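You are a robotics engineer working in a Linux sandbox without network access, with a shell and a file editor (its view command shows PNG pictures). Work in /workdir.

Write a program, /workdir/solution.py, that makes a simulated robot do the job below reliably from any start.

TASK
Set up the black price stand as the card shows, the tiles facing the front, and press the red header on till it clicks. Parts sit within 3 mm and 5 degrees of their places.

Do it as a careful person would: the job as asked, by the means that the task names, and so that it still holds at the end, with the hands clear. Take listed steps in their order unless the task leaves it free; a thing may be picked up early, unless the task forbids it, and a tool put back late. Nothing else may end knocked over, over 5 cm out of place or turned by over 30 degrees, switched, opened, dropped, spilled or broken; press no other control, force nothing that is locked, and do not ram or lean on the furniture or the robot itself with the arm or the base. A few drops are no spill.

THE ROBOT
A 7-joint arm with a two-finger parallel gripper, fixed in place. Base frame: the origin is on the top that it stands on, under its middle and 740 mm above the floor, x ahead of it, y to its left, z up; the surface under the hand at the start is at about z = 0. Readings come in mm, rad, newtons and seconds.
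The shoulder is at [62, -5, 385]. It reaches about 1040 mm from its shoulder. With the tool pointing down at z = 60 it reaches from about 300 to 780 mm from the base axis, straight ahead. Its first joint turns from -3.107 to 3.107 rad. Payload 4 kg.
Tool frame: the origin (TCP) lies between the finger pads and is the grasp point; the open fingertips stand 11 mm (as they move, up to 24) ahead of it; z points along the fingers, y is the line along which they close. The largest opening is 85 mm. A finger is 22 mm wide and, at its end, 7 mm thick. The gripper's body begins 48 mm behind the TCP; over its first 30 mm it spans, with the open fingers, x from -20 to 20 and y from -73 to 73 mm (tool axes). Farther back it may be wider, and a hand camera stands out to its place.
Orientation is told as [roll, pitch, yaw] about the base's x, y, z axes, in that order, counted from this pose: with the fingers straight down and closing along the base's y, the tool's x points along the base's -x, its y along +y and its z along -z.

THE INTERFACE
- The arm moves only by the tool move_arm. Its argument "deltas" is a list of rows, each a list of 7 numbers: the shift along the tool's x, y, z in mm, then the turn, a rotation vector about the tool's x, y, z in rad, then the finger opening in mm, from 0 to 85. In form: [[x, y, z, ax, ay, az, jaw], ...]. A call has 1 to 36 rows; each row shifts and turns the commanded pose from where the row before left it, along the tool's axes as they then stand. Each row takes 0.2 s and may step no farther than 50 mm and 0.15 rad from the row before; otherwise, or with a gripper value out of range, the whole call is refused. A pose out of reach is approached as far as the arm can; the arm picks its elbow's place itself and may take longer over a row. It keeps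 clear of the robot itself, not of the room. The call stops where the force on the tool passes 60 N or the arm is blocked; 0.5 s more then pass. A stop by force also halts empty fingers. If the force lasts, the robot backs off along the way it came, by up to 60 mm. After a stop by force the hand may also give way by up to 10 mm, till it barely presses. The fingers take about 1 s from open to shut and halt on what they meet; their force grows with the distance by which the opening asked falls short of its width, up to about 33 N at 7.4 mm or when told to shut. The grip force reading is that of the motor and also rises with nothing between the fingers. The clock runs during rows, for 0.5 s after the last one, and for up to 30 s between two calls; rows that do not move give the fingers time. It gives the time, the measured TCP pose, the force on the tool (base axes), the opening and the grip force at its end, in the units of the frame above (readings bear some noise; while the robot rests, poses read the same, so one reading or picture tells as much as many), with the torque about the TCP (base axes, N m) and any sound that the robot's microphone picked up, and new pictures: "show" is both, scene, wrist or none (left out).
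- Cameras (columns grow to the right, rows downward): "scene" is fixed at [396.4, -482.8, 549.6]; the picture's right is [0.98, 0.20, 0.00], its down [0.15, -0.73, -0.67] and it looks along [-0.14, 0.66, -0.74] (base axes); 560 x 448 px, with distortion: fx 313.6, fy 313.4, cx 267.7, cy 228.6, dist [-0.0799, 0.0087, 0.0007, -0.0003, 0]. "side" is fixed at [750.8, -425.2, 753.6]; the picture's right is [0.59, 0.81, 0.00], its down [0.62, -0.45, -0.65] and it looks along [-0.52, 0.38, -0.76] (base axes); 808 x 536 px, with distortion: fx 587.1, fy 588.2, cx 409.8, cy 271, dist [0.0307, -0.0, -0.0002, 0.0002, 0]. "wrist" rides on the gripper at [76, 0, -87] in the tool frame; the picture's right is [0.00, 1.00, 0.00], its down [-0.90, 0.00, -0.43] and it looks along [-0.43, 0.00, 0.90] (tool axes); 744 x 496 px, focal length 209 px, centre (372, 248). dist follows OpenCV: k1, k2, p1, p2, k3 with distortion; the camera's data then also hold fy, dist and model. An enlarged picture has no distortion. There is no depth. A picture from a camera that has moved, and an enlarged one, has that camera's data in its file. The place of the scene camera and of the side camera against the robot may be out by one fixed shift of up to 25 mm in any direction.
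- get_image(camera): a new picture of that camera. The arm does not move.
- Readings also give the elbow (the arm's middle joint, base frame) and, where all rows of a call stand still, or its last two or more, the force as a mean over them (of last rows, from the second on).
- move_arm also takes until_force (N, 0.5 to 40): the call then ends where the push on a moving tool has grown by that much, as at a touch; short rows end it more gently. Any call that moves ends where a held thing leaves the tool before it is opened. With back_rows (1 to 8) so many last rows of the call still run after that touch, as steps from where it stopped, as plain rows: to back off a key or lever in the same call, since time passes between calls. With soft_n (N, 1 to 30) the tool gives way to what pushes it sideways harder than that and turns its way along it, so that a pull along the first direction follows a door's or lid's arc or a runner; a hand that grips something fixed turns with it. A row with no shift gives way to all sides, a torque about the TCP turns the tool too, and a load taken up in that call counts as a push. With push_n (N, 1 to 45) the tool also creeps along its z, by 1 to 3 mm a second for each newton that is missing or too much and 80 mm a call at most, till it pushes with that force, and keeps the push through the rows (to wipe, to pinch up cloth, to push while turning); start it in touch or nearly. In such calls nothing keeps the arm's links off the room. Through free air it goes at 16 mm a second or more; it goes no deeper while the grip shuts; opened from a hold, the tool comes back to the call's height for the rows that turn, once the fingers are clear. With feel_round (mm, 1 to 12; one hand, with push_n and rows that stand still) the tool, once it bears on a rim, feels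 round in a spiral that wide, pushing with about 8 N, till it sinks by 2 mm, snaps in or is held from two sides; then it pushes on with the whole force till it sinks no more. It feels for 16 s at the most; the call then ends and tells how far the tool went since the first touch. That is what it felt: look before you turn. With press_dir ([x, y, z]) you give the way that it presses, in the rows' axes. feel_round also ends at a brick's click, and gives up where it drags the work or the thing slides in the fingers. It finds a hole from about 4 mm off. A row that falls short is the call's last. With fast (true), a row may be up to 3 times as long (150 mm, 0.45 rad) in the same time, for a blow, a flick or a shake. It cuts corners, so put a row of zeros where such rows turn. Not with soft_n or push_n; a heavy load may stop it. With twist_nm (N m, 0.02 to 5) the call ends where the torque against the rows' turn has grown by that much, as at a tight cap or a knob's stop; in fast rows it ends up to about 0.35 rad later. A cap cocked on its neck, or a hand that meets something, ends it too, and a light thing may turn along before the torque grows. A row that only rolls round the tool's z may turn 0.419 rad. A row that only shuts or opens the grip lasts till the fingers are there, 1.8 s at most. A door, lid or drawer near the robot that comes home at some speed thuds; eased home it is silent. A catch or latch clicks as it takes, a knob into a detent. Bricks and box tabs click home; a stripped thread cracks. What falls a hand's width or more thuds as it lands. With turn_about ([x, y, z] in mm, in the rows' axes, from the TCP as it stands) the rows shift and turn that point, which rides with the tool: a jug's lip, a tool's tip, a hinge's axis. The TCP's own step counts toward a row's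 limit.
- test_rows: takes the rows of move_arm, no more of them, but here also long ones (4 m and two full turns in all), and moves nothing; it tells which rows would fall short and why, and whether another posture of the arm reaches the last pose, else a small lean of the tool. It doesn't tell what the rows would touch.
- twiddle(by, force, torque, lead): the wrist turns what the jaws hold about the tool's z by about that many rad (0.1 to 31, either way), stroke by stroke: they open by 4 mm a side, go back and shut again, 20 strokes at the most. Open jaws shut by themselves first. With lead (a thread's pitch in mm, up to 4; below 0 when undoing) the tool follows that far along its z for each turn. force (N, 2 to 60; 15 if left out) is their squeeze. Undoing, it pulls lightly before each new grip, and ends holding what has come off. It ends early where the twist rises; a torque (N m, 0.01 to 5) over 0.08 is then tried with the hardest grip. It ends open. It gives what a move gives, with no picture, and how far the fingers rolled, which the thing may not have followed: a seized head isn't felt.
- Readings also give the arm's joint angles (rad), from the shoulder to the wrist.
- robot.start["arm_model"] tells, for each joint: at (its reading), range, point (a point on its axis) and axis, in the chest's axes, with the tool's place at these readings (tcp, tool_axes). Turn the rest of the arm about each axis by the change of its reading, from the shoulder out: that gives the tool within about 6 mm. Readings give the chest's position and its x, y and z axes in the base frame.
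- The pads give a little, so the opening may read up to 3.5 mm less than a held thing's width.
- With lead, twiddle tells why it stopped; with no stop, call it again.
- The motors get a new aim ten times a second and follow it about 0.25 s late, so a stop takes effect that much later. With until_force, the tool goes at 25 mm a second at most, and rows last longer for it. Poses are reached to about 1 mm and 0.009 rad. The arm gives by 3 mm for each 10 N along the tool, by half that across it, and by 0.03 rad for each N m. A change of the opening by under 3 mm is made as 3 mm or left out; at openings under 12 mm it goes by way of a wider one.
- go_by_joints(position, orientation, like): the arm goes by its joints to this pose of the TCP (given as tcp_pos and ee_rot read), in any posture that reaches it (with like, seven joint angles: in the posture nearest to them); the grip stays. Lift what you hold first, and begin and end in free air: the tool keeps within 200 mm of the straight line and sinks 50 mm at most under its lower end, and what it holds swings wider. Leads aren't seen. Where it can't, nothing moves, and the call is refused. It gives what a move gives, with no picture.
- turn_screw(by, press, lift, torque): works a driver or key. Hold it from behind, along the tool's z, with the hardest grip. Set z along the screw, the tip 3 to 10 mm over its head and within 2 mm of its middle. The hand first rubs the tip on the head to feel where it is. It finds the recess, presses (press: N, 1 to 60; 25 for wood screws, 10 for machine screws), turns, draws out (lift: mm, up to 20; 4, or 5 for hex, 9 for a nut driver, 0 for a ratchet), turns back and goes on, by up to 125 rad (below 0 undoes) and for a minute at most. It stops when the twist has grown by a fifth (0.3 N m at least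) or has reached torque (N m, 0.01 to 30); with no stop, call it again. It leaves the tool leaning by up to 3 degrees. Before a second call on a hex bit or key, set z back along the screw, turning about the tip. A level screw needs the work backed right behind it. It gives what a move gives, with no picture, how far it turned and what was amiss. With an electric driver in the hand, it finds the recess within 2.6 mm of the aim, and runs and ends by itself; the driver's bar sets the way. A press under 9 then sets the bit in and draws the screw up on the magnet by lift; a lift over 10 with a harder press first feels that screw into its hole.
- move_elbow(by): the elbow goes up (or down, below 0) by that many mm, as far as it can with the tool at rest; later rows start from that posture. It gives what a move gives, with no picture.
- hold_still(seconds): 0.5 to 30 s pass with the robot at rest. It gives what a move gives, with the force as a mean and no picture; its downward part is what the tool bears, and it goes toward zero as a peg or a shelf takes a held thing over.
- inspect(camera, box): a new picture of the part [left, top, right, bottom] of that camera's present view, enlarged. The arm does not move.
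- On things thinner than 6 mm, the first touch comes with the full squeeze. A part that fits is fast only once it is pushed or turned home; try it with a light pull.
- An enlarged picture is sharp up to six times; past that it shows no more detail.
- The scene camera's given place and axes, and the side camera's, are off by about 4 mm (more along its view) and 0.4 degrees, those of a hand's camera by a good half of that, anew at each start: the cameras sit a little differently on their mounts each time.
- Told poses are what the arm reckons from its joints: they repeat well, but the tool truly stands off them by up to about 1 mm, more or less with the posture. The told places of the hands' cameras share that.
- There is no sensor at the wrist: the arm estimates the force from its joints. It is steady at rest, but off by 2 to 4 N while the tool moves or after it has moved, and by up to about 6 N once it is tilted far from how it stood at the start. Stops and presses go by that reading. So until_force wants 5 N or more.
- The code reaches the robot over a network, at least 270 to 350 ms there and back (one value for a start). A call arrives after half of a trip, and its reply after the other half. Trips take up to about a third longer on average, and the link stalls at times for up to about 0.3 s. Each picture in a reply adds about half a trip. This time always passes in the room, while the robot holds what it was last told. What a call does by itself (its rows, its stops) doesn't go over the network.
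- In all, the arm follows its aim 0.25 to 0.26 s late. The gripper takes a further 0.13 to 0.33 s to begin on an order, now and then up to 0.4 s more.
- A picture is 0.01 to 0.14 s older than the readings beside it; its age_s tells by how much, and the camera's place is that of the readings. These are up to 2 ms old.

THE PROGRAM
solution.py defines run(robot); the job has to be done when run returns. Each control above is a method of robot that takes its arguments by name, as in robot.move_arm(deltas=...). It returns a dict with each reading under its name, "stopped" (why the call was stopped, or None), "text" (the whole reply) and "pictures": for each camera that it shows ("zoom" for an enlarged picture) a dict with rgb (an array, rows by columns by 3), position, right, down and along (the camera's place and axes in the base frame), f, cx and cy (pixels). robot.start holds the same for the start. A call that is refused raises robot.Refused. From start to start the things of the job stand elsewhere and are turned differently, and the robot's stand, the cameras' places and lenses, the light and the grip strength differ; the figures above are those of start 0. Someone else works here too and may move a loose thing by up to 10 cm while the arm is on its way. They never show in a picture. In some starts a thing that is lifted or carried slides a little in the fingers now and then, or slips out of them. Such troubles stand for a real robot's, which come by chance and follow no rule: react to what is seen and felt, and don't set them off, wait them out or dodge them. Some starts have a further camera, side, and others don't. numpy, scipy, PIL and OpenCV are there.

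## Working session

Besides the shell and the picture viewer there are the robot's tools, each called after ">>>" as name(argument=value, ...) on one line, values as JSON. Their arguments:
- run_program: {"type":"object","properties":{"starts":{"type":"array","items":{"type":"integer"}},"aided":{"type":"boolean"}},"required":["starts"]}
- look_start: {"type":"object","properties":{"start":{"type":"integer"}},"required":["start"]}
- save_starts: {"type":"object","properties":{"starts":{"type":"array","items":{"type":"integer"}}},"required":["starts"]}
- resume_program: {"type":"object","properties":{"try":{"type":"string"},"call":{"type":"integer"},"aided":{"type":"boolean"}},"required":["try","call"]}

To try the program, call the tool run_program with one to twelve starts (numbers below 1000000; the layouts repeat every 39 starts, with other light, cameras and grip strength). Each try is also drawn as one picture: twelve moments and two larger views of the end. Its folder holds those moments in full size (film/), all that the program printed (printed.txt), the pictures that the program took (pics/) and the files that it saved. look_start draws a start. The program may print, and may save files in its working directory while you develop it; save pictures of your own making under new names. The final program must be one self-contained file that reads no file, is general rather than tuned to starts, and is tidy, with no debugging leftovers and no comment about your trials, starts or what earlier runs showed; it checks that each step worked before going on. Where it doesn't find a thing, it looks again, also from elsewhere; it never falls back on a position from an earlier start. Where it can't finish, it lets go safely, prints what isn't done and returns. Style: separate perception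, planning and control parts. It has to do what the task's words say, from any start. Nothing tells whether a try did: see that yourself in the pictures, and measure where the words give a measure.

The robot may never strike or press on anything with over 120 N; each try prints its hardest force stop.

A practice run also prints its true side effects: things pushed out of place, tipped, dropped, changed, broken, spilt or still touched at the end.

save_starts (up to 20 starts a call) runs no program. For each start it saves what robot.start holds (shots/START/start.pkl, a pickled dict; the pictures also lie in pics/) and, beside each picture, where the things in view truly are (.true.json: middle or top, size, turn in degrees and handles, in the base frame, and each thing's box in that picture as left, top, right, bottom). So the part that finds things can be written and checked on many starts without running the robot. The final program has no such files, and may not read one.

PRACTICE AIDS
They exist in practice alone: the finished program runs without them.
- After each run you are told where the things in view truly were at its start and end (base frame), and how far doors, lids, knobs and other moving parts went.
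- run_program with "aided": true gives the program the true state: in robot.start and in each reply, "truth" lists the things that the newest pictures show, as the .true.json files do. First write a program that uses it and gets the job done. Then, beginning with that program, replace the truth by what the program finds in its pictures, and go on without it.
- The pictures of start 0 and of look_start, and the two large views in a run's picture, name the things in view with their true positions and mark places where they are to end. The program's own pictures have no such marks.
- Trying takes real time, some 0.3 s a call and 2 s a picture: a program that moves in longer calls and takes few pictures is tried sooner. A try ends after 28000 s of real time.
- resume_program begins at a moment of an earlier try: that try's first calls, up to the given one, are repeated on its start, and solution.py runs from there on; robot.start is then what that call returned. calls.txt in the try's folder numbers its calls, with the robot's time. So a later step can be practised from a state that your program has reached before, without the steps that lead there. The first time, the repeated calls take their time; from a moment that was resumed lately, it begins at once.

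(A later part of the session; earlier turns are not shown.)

```bash
cd /workdir && cat src/3_planning.py && cat src/4_control.py
```

```text
# ======================================================================================
# Planning
# ======================================================================================

JAW_MARGIN = 16.0
BACK_OFF = frame(-75 * Z)
CARRY_HEIGHT = 105.0
REGRIP_COST = 6.0


def lowest(shape, pose):
    return shape.solids.at(pose).corners()[:, 2].min()


def lift_for(shape, pose):
    """How far a thing is lifted from this pose so that it clears the low things on the table."""
    return max(CARRY_HEIGHT - lowest(shape, pose), 35.0)


class Kinematics:
    """The arm's postures, worked out for many poses at a time."""

    SWIVELS = (0.0, 0.7, -0.7)
    WRIST = 310.0

    def __init__(self, start):
        model = start["arm_model"]
        chest = frame_of_axes(start["chest position"], *start["chest axes"])
        self.zero = np.array(model["at"])
        self.low, self.high = np.array(model["range"]).T
        self.points = carry(chest, np.array(model["point"]))[..., None]
        self.axes = unit(np.array(model["axis"]) @ chest[:3, :3].T)
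        self.tool = chest @ frame_of_axes(model["tcp"], *model["tool_axes"])
        self.tool[:3, :3] = Rotation.from_matrix(self.tool[:3, :3]).as_matrix()

    def forward(self, joints):
        """The tool's poses and Jacobians; shifts count in wrist lengths."""
        turns = (joints - self.zero)[..., None] * self.axes
        turns = Rotation.from_rotvec(turns.reshape(-1, 3)).as_matrix().reshape(-1, 7, 3, 3)
        links = np.tile(np.eye(4), (len(joints), 7, 1, 1))
        links[..., :3, :3], links[..., :3, 3:] = turns, self.points - turns @ self.points
        links = np.stack(list(itertools.accumulate(links.swapaxes(0, 1), np.matmul)), axis=1)
        tools = links[:, -1] @ self.tool
        axes = (links[..., :3, :3] @ self.axes[..., None])[..., 0]
        points = (links[..., :3, :3] @ self.points + links[..., :3, 3:])[..., 0]
        shifts = np.cross(axes, tools[:, None, :3, 3] - points) / self.WRIST
        return tools, np.concatenate([shifts, axes], axis=2).swapaxes(1, 2)

    def poses(self, joints):
        return self.forward(np.atleast_2d(joints))[0]

    def solve(self, poses, joints, rounds=12, keep_swivel=False):
        """Postures near the given ones, and whether they reach the poses."""
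        for _ in range(rounds):
            tools, slopes = self.forward(joints)
            turns = Rotation.from_matrix(poses[:, :3, :3] @ tools[:, :3, :3].swapaxes(1, 2))
            miss = np.hstack([(poses - tools)[:, :3, 3] / self.WRIST, turns.as_rotvec()])
            slopes[:, :, 2] *= not keep_swivel
            damped = slopes @ slopes.swapaxes(1, 2) + 1e-3 * np.eye(6)
            step = (slopes.swapaxes(1, 2) @ np.linalg.solve(damped, miss[..., None]))[..., 0]
            step /= np.maximum(np.abs(step).max(1, keepdims=True) / 0.6, 1)
            joints = np.clip(joints + step, self.low + 0.04, self.high - 0.04)
        return joints, np.linalg.norm(miss, axis=1) < 3e-3

    def seeds(self, poses, swivels):
        """Rough elbow-up postures."""
        wrists = poses[:, :3, 3] - self.WRIST * poses[:, :3, 2] - SHOULDER
        joints = np.tile([0.0, 0.6, 0.0, 1.6, 0.0, 0.9, 0.0], (len(poses), 1))
        joints[:, 0], joints[:, 2] = np.arctan2(wrists[:, 1], wrists[:, 0]) + 0.7 * swivels, swivels
        left = self.poses(joints)[:, :3, :3].swapaxes(1, 2) @ poses[:, :3, :3]
        roll = joints[:, 6] - np.arctan2(left[:, 1, 0] - left[:, 0, 1], left[:, 0, 0] + left[:, 1, 1])
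        joints[:, 6] = (roll + np.pi) % (2 * np.pi) - np.pi
        return joints

    def strain(self, joints):
        """How near a posture is to the joints' limits or to a stretched arm."""
        room = np.minimum(joints - self.low, self.high - joints)
        return 2 * ramp(room, 0.35, 0.04).sum(1) + 3 * ramp(joints[:, 3], 0.8, 0.3)

    def chains(self, steps):
        """For poses (steps, rows, 4, 4) to be passed in turn: each row's cost and its postures."""
        count = steps.shape[1]
        steps = np.tile(steps, (1, len(self.SWIVELS), 1, 1))
        swivels = np.repeat(self.SWIVELS, count)
        joints = self.solve(steps[0], self.seeds(steps[0], swivels), keep_swivel=True)[0]
        costs, chain = np.abs(swivels), []
        for poses in steps:
            before = joints
            joints, reached = self.solve(poses, joints, 6)
            smooth = np.abs(joints - before).max(1) < 0.9
            costs = costs + np.where(reached & smooth, self.strain(joints) / len(steps), np.inf)
            chain.append(joints)
        best = costs.reshape(-1, count).argmin(0) * count + np.arange(count)
        return costs[best], np.array(chain)[:, best]


class Grips:
    """The ways to hold a box-shaped thing between the pads, as tool poses in the thing's frame.
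    Grips of one kind differ only in where the pads lie on it."""

    def __init__(self, shape, lens):
        half, corners = shape.solids.halves[0], shape.solids.corners()
        pad = np.array(list(itertools.product(np.arange(-10, 11, 4), [0], np.arange(-37, 0, 3))))
        grips = []
        kinds = itertools.product(np.flatnonzero(half < 25), np.radians(np.arange(0, 360, 15)), (1, -1))
        for kind, (axis, angle, side) in enumerate(kinds):
            width, y = 2 * half[axis], side * np.eye(3)[axis]
            z = np.roll([0, np.cos(angle), np.sin(angle)], axis)
            tip = fingertip(width)
            spots = np.clip(half - 15, 0, 30) * (1 - np.abs(y))
            anchors = itertools.product(*({-spot, 0.0, spot} for spot in spots))
            for anchor, depth in itertools.product(anchors, (13, 8, 3, -2)):
                pose = frame_of_axes(anchor + (depth - tip) * z, np.cross(y, z), y, z)
                area = 12 * (np.abs(carry(pose, pad + tip * Z)) < half).all(1).sum()
                if area >= 120:
                    grips.append((pose, width, kind, 3 * ramp(area, 560, 120) + np.linalg.norm(anchor) / 100 + width / 30))
        self.poses, self.widths, self.kinds, self.costs = map(np.array, zip(*grips))
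        for width in set(self.widths):
            rows = self.widths == width
            back = inverse(self.poses[rows])
            in_tool = corners @ back[:, :3, :3].swapaxes(1, 2) + back[:, None, :3, 3]
            self.costs[rows] += 2 * (lens.shows(in_tool, hand_boxes(width)).sum(1) < 2)


@dataclass
class Move:
    """One pick and place: the grip, where the thing is to go, and the postures over both ends."""
    cost: float
    kind: int
    grip: np.ndarray
    width: float
    goal: np.ndarray
    before_pick: np.ndarray
    before_place: np.ndarray


class Planner:
    def __init__(self, start, lens):
        self.kinematics, self.lens = Kinematics(start), lens
        self.grips = {shape: Grips(shape, lens) for shape in (TILE, HEADER)}

    @staticmethod
    def obstacles(things):
        return sum((thing.boxes.grown(8 * (thing.shape is CARD)) for thing in things),
                   TABLE.at(frame(-Z)) + ROBOT_BASE.grown(3))

    @staticmethod
    def gaps(tools, carried, obstacles):
        return obstacles.clearance(tools[:, None] @ carried.frames, carried.halves)

    # ---- Routes ----------------------------------------------------------------------

    def hops(self, start, end):
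        """Postures from start to end, so close that the tool stays near each straight line."""
        places = self.kinematics.poses(np.linspace(start, end, 9))[:, :3, 3]
        bulge = np.linalg.norm(places - np.linspace(places[0], places[-1], 9), axis=1).max()
        if bulge < 120 and places[:, 2].min() > places[::8, 2].min() - 25:
            return [end]
        middle = (start + end) / 2
        return self.hops(start, middle) + self.hops(middle, end)

    def route(self, start, end, carried, obstacles):
        """The postures by which the hand, with what it carries, gets from start to end."""
        ends = np.array([start, end])
        tools = self.kinematics.poses(ends)
        end_gaps, ways = self.gaps(tools, carried, obstacles), [[start, end]]
        for height, back in itertools.product((220, 300, 380, 460, 540), (0, 100)):
            away = tools @ frame(-back * Z)
            away[:, 2, 3] = np.maximum(away[:, 2, 3], height)
            one, two = self.kinematics.solve(away, ends)[0]
            ways += [[start, one, end], [start, two, end], [start, one, two, end]]
        best, most_room = None, -12.0
        for way in ways:
            path = self.kinematics.poses(np.concatenate(
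                [np.linspace(a, b, 8 + int(16 * np.abs(a - b).max())) for a, b in zip(way, way[1:])]))
            gone = np.linalg.norm(path[:, None, :3, 3] - tools[:, :3, 3], axis=2)
            gaps = self.gaps(path, carried, obstacles)
            room = (gaps - np.minimum((end_gaps - 3 + 0.1 * gone).min(1), 25)).min()
            if room > most_room and gaps.min() > min(end_gaps.min() - 1, 8):
                best, most_room = way, room
            if most_room > 0:
                break
        if best is None:
            raise Trouble("no free way for the arm")
        return [hop for a, b in zip(best, best[1:]) if np.abs(a - b).max() > 0.01 for hop in self.hops(a, b)]

    # ---- Viewpoints ------------------------------------------------------------------

    def overview(self, azimuth, joints):
        """Postures high over the table from which the camera looks all round."""
        spot = SHOULDER[:2] + 380 * np.array([np.cos(azimuth), np.sin(azimuth)])
        yaws = azimuth + np.pi + np.array([-2.1, 0, 2.1])
        poses = np.array([level(*spot, yaw, 420) @ POINTING_DOWN for yaw in yaws])
        postures = self.kinematics.chains(poses[None])[1][0]
        return min(postures, postures[::-1], key=lambda order: abs(order[0, 6] - joints[6]))

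    def viewpoint(self, points, side, joints, things):
        """A posture from which the camera sees the points well, from about the direction `side`."""
        middle, hand = points.mean(0), hand_boxes(85)
        poses = []
        for bearing, reach, height, askew in itertools.product(
                np.arctan2(side[1], side[0]) + np.radians([0, 25, -25, 50, -50, 90, -90]),
                (100, 170, 240), (190, 260, 340), (0, 0.7, -0.7, 1.4, -1.4)):
            pose = level(0, 0, bearing + askew + np.pi, height) @ POINTING_DOWN
            eye = middle[:2] + reach * np.array([np.cos(bearing), np.sin(bearing)])
            pose[:2, 3] = eye - (pose @ self.lens.mount)[:2, 3]
            poses.append(pose)
        poses = np.array(poses)
        poses = poses[self.gaps(poses, hand + HAND_CAMERA, self.obstacles(things)) > 35]
        if len(poses) == 0:
            raise Trouble("no place to look from")
        eyes, back = (poses @ self.lens.mount)[:, :3, 3], inverse(poses)
        blockers = ROBOT_BASE + boxes_of(thing for thing in things if thing.shape is CARD)
        seen = self.lens.shows(points @ back[:, :3, :3].swapaxes(1, 2) + back[:, None, :3, 3], hand.grown(4))
        seen &= ~blockers.hide(points, eyes[:, None])
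        wanted = unit(0.8 * unit(side * (1, 1, 0)) + Z)
        costs, (postures,) = self.kinematics.chains(poses[None])
        costs += (8 * (1 - seen.mean(1)) + 8 * (1 - unit(eyes - middle) @ wanted)
                  + np.linalg.norm(eyes - middle, axis=1) / 250 + 0.1 * np.abs(postures - joints).max(1))
        if not np.isfinite(costs.min()):
            raise Trouble("no place to look from")
        return postures[costs.argmin()]

    # ---- Picking and placing ---------------------------------------------------------

    @staticmethod
    def stations(shape, pose, grips):
        """The tool backed off from the grip, at the grip, and lifted with the thing."""
        tools = pose @ grips
        return np.array([tools @ BACK_OFF, tools, raised(tools, lift_for(shape, pose))])

    def crowding(self, shape, pose, grips, width, obstacles):
        """How tight it is for the open hand at the thing, on its way in, and on its way up."""
        hand = hand_boxes(width + JAW_MARGIN) + HAND_CAMERA
        backed, tools, lifted = self.stations(shape, pose, grips)
        gaps = self.gaps(tools, hand, obstacles + shape.solids.at(pose))
        for end, share in itertools.product((backed, lifted), (0.25, 0.55, 1.0)):
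            free = gaps > 2.5
            if free.any():
                gaps[free] = np.minimum(gaps[free], self.gaps((tools + share * (end - tools))[free], hand, obstacles))
        return np.where(gaps > 2.5, 3 * ramp(gaps, 8, 2.5), np.inf)

    def direct(self, shape, start, goal, obstacles, shunned=()):
        """The best move that takes a thing from start to goal in one grip, or None."""
        grips = self.grips[shape]
        costs = grips.costs + 4 * np.isin(grips.kinds, shunned)
        for pose in (start, goal):
            lean = np.arccos(np.clip(-(pose @ grips.poses)[:, 2, 2], -1, 1))
            costs = costs + np.where(lean < 1.1, lean + 3 * lean ** 3, np.inf)
        for pose, width in itertools.product((start, goal), set(grips.widths)):
            rows = np.flatnonzero(np.isfinite(costs) & (grips.widths == width))
            if len(rows):
                costs[rows] += self.crowding(shape, pose, grips.poses[rows], width, obstacles)
        rows = np.argsort(costs)[:np.isfinite(costs).sum()]
        rows = rows[np.unique(grips.kinds[rows], return_index=True)[1]]
        if len(rows) == 0:
            return None
        steps = np.concatenate([self.stations(shape, pose, grips.poses[rows]) for pose in (start, goal)], axis=1)
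        strains, postures = self.kinematics.chains(steps)
        totals = costs[rows] + strains[:len(rows)] + strains[len(rows):]
        best = totals.argmin()
        if not np.isfinite(totals[best]):
            return None
        row = rows[best]
        return Move(totals[best], grips.kinds[row], grips.poses[row], grips.widths[row], goal,
                    postures[0, best], postures[2, len(rows) + best])

    def free_spots(self, near, things, count):
        """Roomy spots of the table, between the robot and the things that stand on it."""
        outline = np.concatenate([thing.boxes.corners()[:, :2] for thing in things] + [[(150, -100), (150, 100)]])
        hull = cv2.convexHull(outline.astype(np.float32))
        spots = np.array([(x, y, 0) for x in range(-200, 800, 30) for y in range(-700, 700, 30)
                          if cv2.pointPolygonTest(hull, (x, y), True) > 20])
        post = Boxes.spanning((0, 0, 0, 0, 0, 250))
        room = (boxes_of(things) + ROBOT_BASE).clearance(
            np.array([frame(spot) for spot in spots])[:, None] @ post.frames, post.halves, 120.0)
        reach = np.linalg.norm((spots - SHOULDER)[:, :2], axis=1)
        costs = np.where(room > 35, np.abs(reach - 440) / 3 + np.linalg.norm(spots - near, axis=1) / 10 - room, np.inf)
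        chosen = []
        while len(chosen) < count and np.isfinite(costs.min()):
            chosen.append(spots[costs.argmin()])
            costs[np.linalg.norm(spots - chosen[-1], axis=1) < 100] = np.inf
        return chosen

    def next_move(self, thing, goals, others, shunned=()):
        """A move to one of the goals, or else to a rest on the table from which the thing can be
        taken in a better grip."""
        shape, obstacles = thing.shape, self.obstacles(others)

        def onward(start, shunned=()):
            moves = [self.direct(shape, start, goal, obstacles, shunned) for goal in goals]
            return min(filter(None, moves), key=lambda move: move.cost, default=None)

        best = onward(thing.pose, shunned)
        least = best.cost if best else np.inf
        for tried, spot in enumerate(self.free_spots(thing.place, others, 3)):
            if least < REGRIP_COST + (14 if tried else 3):
                break
            for rest in resting_poses(shape, spot, 8):
                first = self.direct(shape, thing.pose, rest, obstacles, shunned)
                if first and first.cost + REGRIP_COST < least:
                    second = onward(rest)
                    total = REGRIP_COST + first.cost + (second.cost if second else 60 - 20 * rest[2, 2])
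                    if total < least:
                        best, least = first, total
        if best is None:
            raise Trouble(f"no way to take hold of the {thing.name}")
        return best


def resting_poses(shape, spot, count):
    """A box-shaped thing on each face but its top, at `count` yaws."""
    tips = [np.eye(4)] + [frame(turn=np.pi / 2 * axis) for axis in (Y, -Y, X, -X)]
    return [level(*spot[:2], yaw, -lowest(shape, tip)) @ tip
            for tip in tips for yaw in np.arange(count) * 2 * np.pi / count]


# ======================================================================================
# Control
# ======================================================================================

class Arm:
    """The robot's calls, and what they last told."""

    def __init__(self, robot):
        self.robot, self.jaw, self.sounds = robot, 85.0, []
        self.note(robot.start)
        self.lens = Lens(robot.start["pictures"]["wrist"], self.pose)

    def note(self, reply):
        self.pose = frame(reply["tcp_pos"], Rotation.from_euler("xyz", reply["ee_rot"]).as_rotvec()) @ POINTING_DOWN
        self.joints, self.force = np.array(reply["joint angles"]), np.array(reply["force"])
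        self.opening, self.stopped = reply["gripper_width"], reply["stopped"]
        if reply.get("heard"):
            self.sounds.append(str(reply["heard"]))

    def call(self, name, **arguments):
        try:
            return getattr(self.robot, name)(**arguments)
        except self.robot.Refused as refusal:
            raise Trouble(f"{name} was refused: {refusal}") from None

    def go(self, posture, pose):
        """Goes by the joints to a posture, whose tool pose is `pose`."""
        angles = Rotation.from_matrix((pose @ POINTING_DOWN)[:3, :3]).as_euler("xyz")
        self.note(self.call("go_by_joints", position=pose[:3, 3].tolist(), orientation=angles.tolist(),
                            like=posture.tolist()))
        if apart(self.pose, pose)[0] > 8:
            raise Trouble(f"the arm stopped on its way: {self.stopped}")

    def move(self, target, step=20.0, **options):
        """Moves the tool on a straight line, in rows of about `step` mm."""
        way = inverse(self.pose) @ target
        turn = Rotation.from_matrix(way[:3, :3]).as_rotvec()
        count = int(np.clip(np.ceil(max(np.linalg.norm(way[:3, 3]) / step, np.linalg.norm(turn) / 0.05)), 1, 36))
        rows = [[*Rotation.from_rotvec(-turn * k / count).apply(way[:3, 3] / count), *turn / count, self.jaw]
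                for k in range(count)]
        self.note(self.call("move_arm", deltas=np.array(rows).tolist(), **options))

    def set_jaw(self, opening):
        self.jaw = float(opening)
        self.note(self.call("move_arm", deltas=[[0, 0, 0, 0, 0, 0, self.jaw]]))

    def rest(self, seconds=0.5):
        self.note(self.call("hold_still", seconds=seconds))

    def look(self, points=None):
        """A view of the wrist camera: the whole, or enlarged on the given points."""
        if points is None:
            picture = self.call("get_image", camera="wrist")["pictures"]["wrist"]
        else:
            pixels = np.clip(self.lens.pixels(carry(inverse(self.pose), points)), 0, self.lens.size)
            low, high = pixels.min(0), pixels.max(0)
            half = np.minimum(np.maximum((high - low) / 2 + 8, self.lens.size / 12), self.lens.size / 2)
            middle = np.clip((low + high) / 2, half, self.lens.size - half)
            box = [int(edge) for edge in (*middle - half, *middle + half)]
            picture = self.call("inspect", camera="wrist", box=box)["pictures"]["zoom"]
        view = View(picture, self.lens, self.opening)
        self.pose = view.tool
        return view
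```

```bash
cd /workdir && cat dev/collect.py dev/world.py dev/t_plan.py dev/t8.py dev/t6.py; cat mont.py
```

```text
import pickle
def run(robot):
    arm = Arm(robot); P = Planner(robot.start, arm.lens); rec = []; truth = {}
    def see(reply):
        for t in reply.get("truth", []) or []:
            truth[(t["name"], round(t["centre"][0] / 20), round(t["centre"][1] / 20))] = t
    see(robot.start)
    call = arm.call
    def spy(name, **k):
        r = call(name, **k); see(r)
        if name in ("get_image", "inspect"):
            pic = dict(list(r["pictures"].values())[0]); pic["opening"] = arm.opening; pic["tag"] = tag[0]
            pic["truth"] = r.get("truth"); rec.append(pic)
        return r
    arm.call = spy; tag = ["over"]
    def travel(posture, obstacles):
        for hop in P.route(arm.joints, posture, hand_boxes(85) + HAND_CAMERA, obstacles):
            arm.go(hop, P.kinematics.poses(hop)[0])
    scene = robot.start["pictures"]["scene"]
    aim = scene["position"] - scene["along"] * scene["position"][2] / scene["along"][2]
    arm.move(raised(arm.pose, 400 - arm.pose[2, 3]), 30)
    tall = P.obstacles([]) + TABLE.at(frame(300 * Z))
    views = []
    for posture in P.overview(np.arctan2(aim[1], aim[0] - 60), arm.joints):
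        travel(posture, tall); views.append(arm.look())
    score, card = Search(views, arm.pose[:3, 3], 600, 6, ROBOT_BASE).peaks(CARD_PROBES, 1, 2 * np.pi)[0]
    fit = measure(CARD, card, ON_TABLE, ROBOT_BASE, views, (12, 8, 4, 2))
    print("card", round(score, 2), round(fit.match, 2), fit.pose[:2, 3].round(), np.degrees(np.arctan2(fit.pose[1, 0], fit.pose[0, 0])).round())
    def tpose(t, z=None): return level(*t["centre"][:2], np.radians(t["yaw"]), t["centre"][2] if z is None else z)
    d = {t["name"]: t for t in truth.values()}
    h = d["sale header"]
    W = dict(stand=Thing("stand", STAND, tpose(d["price stand"], 0)),
             A=Thing("A", HOLDER, tpose(d["currency tile"], 0) @ frame((-36, -40, 0))),
             header=Thing("header", HEADER, tpose(h) @ (frame(turn=np.pi / 2 * X) if h["tilt"] > 45 else np.eye(4))),
             card=Thing("card", CARD, fit.pose),
             B=Thing("B", HOLDER, tpose(d["number six tile"], 0) @ frame((36, 40, 0))))
    for name, thing in W.items():
        points = thing.boxes.corners()
        if thing.shape is HOLDER: points = np.vstack([points, points + 51 * Z])
        if thing.shape is CARD: points = carry(thing.pose @ CARD_FACE, np.array([(x, y, 1) for x in (-170, 170) for y in (35, 205)]))
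        for sign in (-1, 1) if thing.shape is not CARD else (-1,):
            side = sign * np.cross(Z, thing.pose[:3, 0])
            try:
                travel(P.viewpoint(points, side, arm.joints, W.values()), P.obstacles(W.values()))
            except Trouble as e:
                print(name, sign, e); continue
            tag[0] = f"{name}{sign}"; arm.look(points)
    pickle.dump(dict(pics=rec, card=fit.pose, truth=list(truth.values()), start={k: v for k, v in robot.start.items()}), open("rec.pkl", "wb"))
import sys,json,glob,pickle,time
sys.path.insert(0,'/workdir')
import numpy as np
from solution import *
def truth_list(n):
    out=[]
    for f in sorted(glob.glob(f'/workdir/shots/{n}/pics/*.true.json')):
        out+=json.load(open(f))['things']
    return out
def tpose(t,z=None): return level(*t['centre'][:2],np.radians(t['yaw']),t['centre'][2] if z is None else z)
def true_world(L):
    d={t['name']:t for t in L}
    W={}
    W['stand']=Thing('stand',STAND,tpose(d['price stand'],0))
    h=d['sale header']; W['header']=Thing('header',HEADER,tpose(h)@(frame(turn=np.pi/2*X) if h['tilt']>45 else np.eye(4)))
    if 'price card' in d: W['card']=Thing('card',CARD,tpose(d['price card'],0))
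    else:
        k=[k for k in d if 'card' in k]
        if k: W['card']=Thing('card',CARD,tpose(d[k[0]],0))
    W['A']=Thing('A',HOLDER,tpose(d['currency tile'],0)@frame((-36,-40,0)))
    W['B']=Thing('B',HOLDER,tpose(d['number six tile'],0)@frame((36,40,0)))
    for hn,names in (('A',['2a','3','9a','AED']),('B',['6','9b','4','2b'])):
        for nme,p in zip(names,POCKETS): W[nme]=Thing(nme,TILE,W[hn].pose@p,W[hn])
    return W
def start_of(n): return pickle.load(open(f'/workdir/shots/{n}/start.pkl','rb'))
def tool_of(r):
    p=frame(r['tcp_pos']); p[:3,:3]=Rotation.from_euler('xyz',r['ee_rot']).as_matrix(); return p@POINTING_DOWN
LAYOUTS=[n for n in range(39) if n!=29]
def load_pic(f):
    p={k:(np.array(v) if isinstance(v,list) else v) for k,v in json.load(open(f[:-4]+'.json')).items()}
    p['rgb']=cv2.imread(f)[...,::-1].copy(); return p
def draw(img,view,shape,pose,col=(0,255,0),blockers=Boxes()):
    f=Fit(shape,pose,ON_TABLE,blockers)
    for pc in f.visible_pieces(view):
        u=view.pixels(pc)-0.5
        cv2.line(img,tuple((u[0]*16).astype(int)),tuple((u[-1]*16).astype(int)),col,1,cv2.LINE_AA,4)
    return img
def bgr(view): return view.rgb[...,::-1].astype(np.uint8).copy()
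def yaw_of(p): return np.degrees(np.arctan2(p[1,0],p[0,0]))
def err(a,b,sym=180):
    return np.r_[(a-b)[:2,3],(yaw_of(a)-yaw_of(b)+sym/2)%sym-sym/2]
np.set_printoptions(precision=2,suppress=True,linewidth=170)
def recs(ns=None):
    out=[]
    for f in sorted(glob.glob('/workdir/runs/01[012]_start*/rec.pkl'),key=lambda f:int(f.split('start')[1].split('/')[0])):
        n=int(f.split('start')[1].split('/')[0])
        if ns and n not in ns: continue
        r=pickle.load(open(f,'rb')); st=r['start']
        lens=Lens(st['pictures']['wrist'],tool_of(st))
        V={}
        for p in r['pics']: V.setdefault(p['tag'],[]).append(View(p,lens,p['opening']))
        W=true_world(r['truth']+truth_list(n))
        if 'card' not in W: W['card']=Thing('card',CARD,r['card']@frame(-4.5*Y))
        yield n,lens,V,W,st
def args(): return [int(a) for a in sys.argv[1:] if a.isdigit()]
def calibrated(ns=None):
    for n,lens,V,W,st in recs(ns):
        shape={'stand':STAND,'A':FULL_HOLDER,'B':FULL_HOLDER,'header':HEADER}
        def blockers(k): return sum((shape[j].solids.at(W[j].pose) for j in shape if j!=k),ROBOT_BASE+W['card'].boxes)
        fits={k:Fit(shape[k],W[k].pose,ON_TABLE,blockers(k)) for k in shape}
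        close=[v for k in V if k not in('over','card-1') for v in V[k]]
        align(list(fits.values()),close,(8,5,3,1.5,1),lens)
        for k,f in fits.items():
            for t in W.values():
                if t.carrier is W[k]: t.pose=f.pose@inverse(W[k].pose)@t.pose
            W[k].pose=f.pose
        yield n,lens,V,W,st
from world import *
def lean(T): return np.degrees(np.arccos(min(1,-T[2,2])))
for n in [int(a) for a in sys.argv[1:]] or LAYOUTS:
    W=true_world(truth_list(n)); st=start_of(n)
    if 'card' not in W:
        s,h=W['stand'].place,W['header'].place
        yaw=np.arctan2(*W['header'].pose[1::-1,0]); y=np.array([-np.sin(yaw),np.cos(yaw),0])
        if y@(h-s)<0: yaw+=np.pi;y=-y
        W['card']=Thing('card',CARD,level(*(h+160*y)[:2],yaw))
    t=time.time()
    lens=Lens(st['pictures']['wrist'],tool_of(st)); P=Planner(st,lens)
    out=f'{n:2d} init {time.time()-t:.1f} '
    q=np.array(st['joint angles'])
    order=sorted(zip(['AED','2a','6','2b'],SLOTS),key=lambda e:np.linalg.norm((W[e[0]].place-SHOULDER)[:2]))
    t=time.time();hops=0
    for name,seat in order+[('header',HEADER_SEAT)]:
        th=W[name]; goals=[W['stand'].pose@seat]
        if name=='header': goals.append(goals[0]@HALF_TURN)
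        others=[o for o in W.values() if o is not th]
        out+=f'| {name} '
        for k in range(4):
            try:
                m=P.next_move(th,goals,others)
                r=P.route(q,m.before_pick,hand_boxes(m.width+16)+HAND_CAMERA,P.obstacles(W.values()))
                st_=P.stations(th.shape,th.pose,m.grip[None]); q=P.kinematics.solve(st_[2],m.before_pick[None])[0][0]
                r2=P.route(q,m.before_place,hand_boxes(m.width)+HAND_CAMERA+th.shape.solids.at(inverse(m.grip)),P.obstacles(others))
            except Trouble as e:
                out+=f'TROUBLE {e}';pickle.dump((W,q,locals().get('m')),open(f'../tmp/fail{n}.pkl','wb'));break
            st_=P.stations(th.shape,m.goal,m.grip[None]); q=P.kinematics.solve(st_[0],m.before_place[None])[0][0]
            out+=f'{m.cost:.1f}w{m.width:.0f}l{lean(th.pose@m.grip):.0f}/{lean(m.goal@m.grip):.0f}h{len(r)}{len(r2)} '
            th.pose=m.goal
            if any(m.goal is g for g in goals):break
    print(out,f'{time.time()-t:.1f}s',flush=True)
from world import *
rng=np.random.default_rng(0)
for n,lens,V,W,st in recs(args()):
    t=time.time()
    main={k:W[k] for k in ('stand','A','B','header')}
    shape={'stand':STAND,'A':FULL_HOLDER,'B':FULL_HOLDER,'header':HEADER}
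    def blockers(k): return sum((shape[j].solids.at(W[j].pose) for j in main if j!=k),ROBOT_BASE+W['card'].boxes)
    out=f'{n:2d}'; fits={}
    for k in main:
        views=V.get(k+'-1',[])+V.get(k+'1',[])
        guess=frame(np.r_[rng.normal(0,4,2),0])@W[k].pose; guess[:3,:3]=frame(turn=Z*rng.normal(0,.02))[:3,:3]@guess[:3,:3]
        f=measure(shape[k],guess,ON_TABLE,blockers(k),views,(14,6,3))
        out+=f' {k[:2]} {f.match:.2f}'
        fits[k]=Fit(shape[k],f.pose,ON_TABLE,blockers(k))
    close=[v for k in V if k not in('over','card-1') for v in V[k]]
    align(list(fits.values()),close,(8,5,3,1.5,1),lens)
    d=inverse(lens.told)@lens.mount
    out+=f' | cal {d[:3,3]} {np.degrees(Rotation.from_matrix(d[:3,:3]).as_rotvec())} |'
    for k,f in fits.items(): out+=' %.2f (%.1f %.1f %.1f)'%(f.match,*err(f.pose,W[k].pose))
    print(out,'%.0fs'%(time.time()-t),flush=True)
from world import *
for n,lens,V,W,st in recs(args()):
    views=V['over']; t=time.time()
    known=ROBOT_BASE+W['card'].boxes
    S=Search(views,views[0].tool[:3,3],600,6,known)
    out=f'{n:2d}'
    for name,shape,hyps,truths in (('stand',STAND,[(STAND_PROBES,np.eye(4))],['stand']),('holder',FULL_HOLDER,[(HOLDER_PROBES,np.eye(4))],['A','B']),('header',HEADER,list(zip(HEADER_PROBES,(UPRIGHT,LYING))),['header'])):
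        C=[]
        for probes,rest in hyps:
            for sc,p in S.peaks(probes,6):
                b=shape.solids.at(p@rest)
                if known.clearance(b.frames[None],b.halves)[0]<-15: continue
                f=measure(shape,p@rest,ON_TABLE,known,views,(14,9,5,3))
                e=min((err(f.pose,W[k].pose) for k in truths),key=lambda e:np.linalg.norm(e))
                if name=='header' and abs(f.pose[2,3]-W['header'].place[2])>3: e=e+100
                C.append((sc,f.match,f.seen,e))
        C.sort(key=lambda c:-(2*c[0]+c[1]))
        good=[c for c in C if np.linalg.norm(c[3])<25]; bad=[c for c in C if np.linalg.norm(c[3])>=25]
        out+=f' | {name}'+''.join(' %.2f+%.2f e%.0f'%(c[0],c[1],np.linalg.norm(c[3])) for c in good[:len(truths)])+(' X%.2f+%.2f'%bad[0][:2] if bad else '')
    print(out,'%.0fs'%(time.time()-t),flush=True)
import sys,cv2,numpy as np,glob,os
def montage(files,cols,out,w=None,labels=None):
    ims=[]
    for i,f in enumerate(files):
        im=cv2.imread(f) if isinstance(f,str) else f
        if im is None: continue
        if w: im=cv2.resize(im,(w,int(im.shape[0]*w/im.shape[1])),interpolation=cv2.INTER_AREA if w<im.shape[1] else cv2.INTER_CUBIC)
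        im=im.copy()
        cv2.putText(im,labels[i] if labels else (f if isinstance(f,str) else str(i)),(3,14),0,0.5,(0,255,255),1)
        ims.append(im)
    H=max(i.shape[0] for i in ims);W=max(i.shape[1] for i in ims)
    rows=(len(ims)+cols-1)//cols
    M=np.zeros((rows*H,cols*W,3),np.uint8)
    for k,im in enumerate(ims):
        M[k//cols*H:k//cols*H+im.shape[0],k%cols*W:k%cols*W+im.shape[1]]=im
    cv2.imwrite(out,M)
if __name__=='__main__':
    montage(sys.argv[4:],int(sys.argv[2]),sys.argv[1],int(sys.argv[3]) or None)
```

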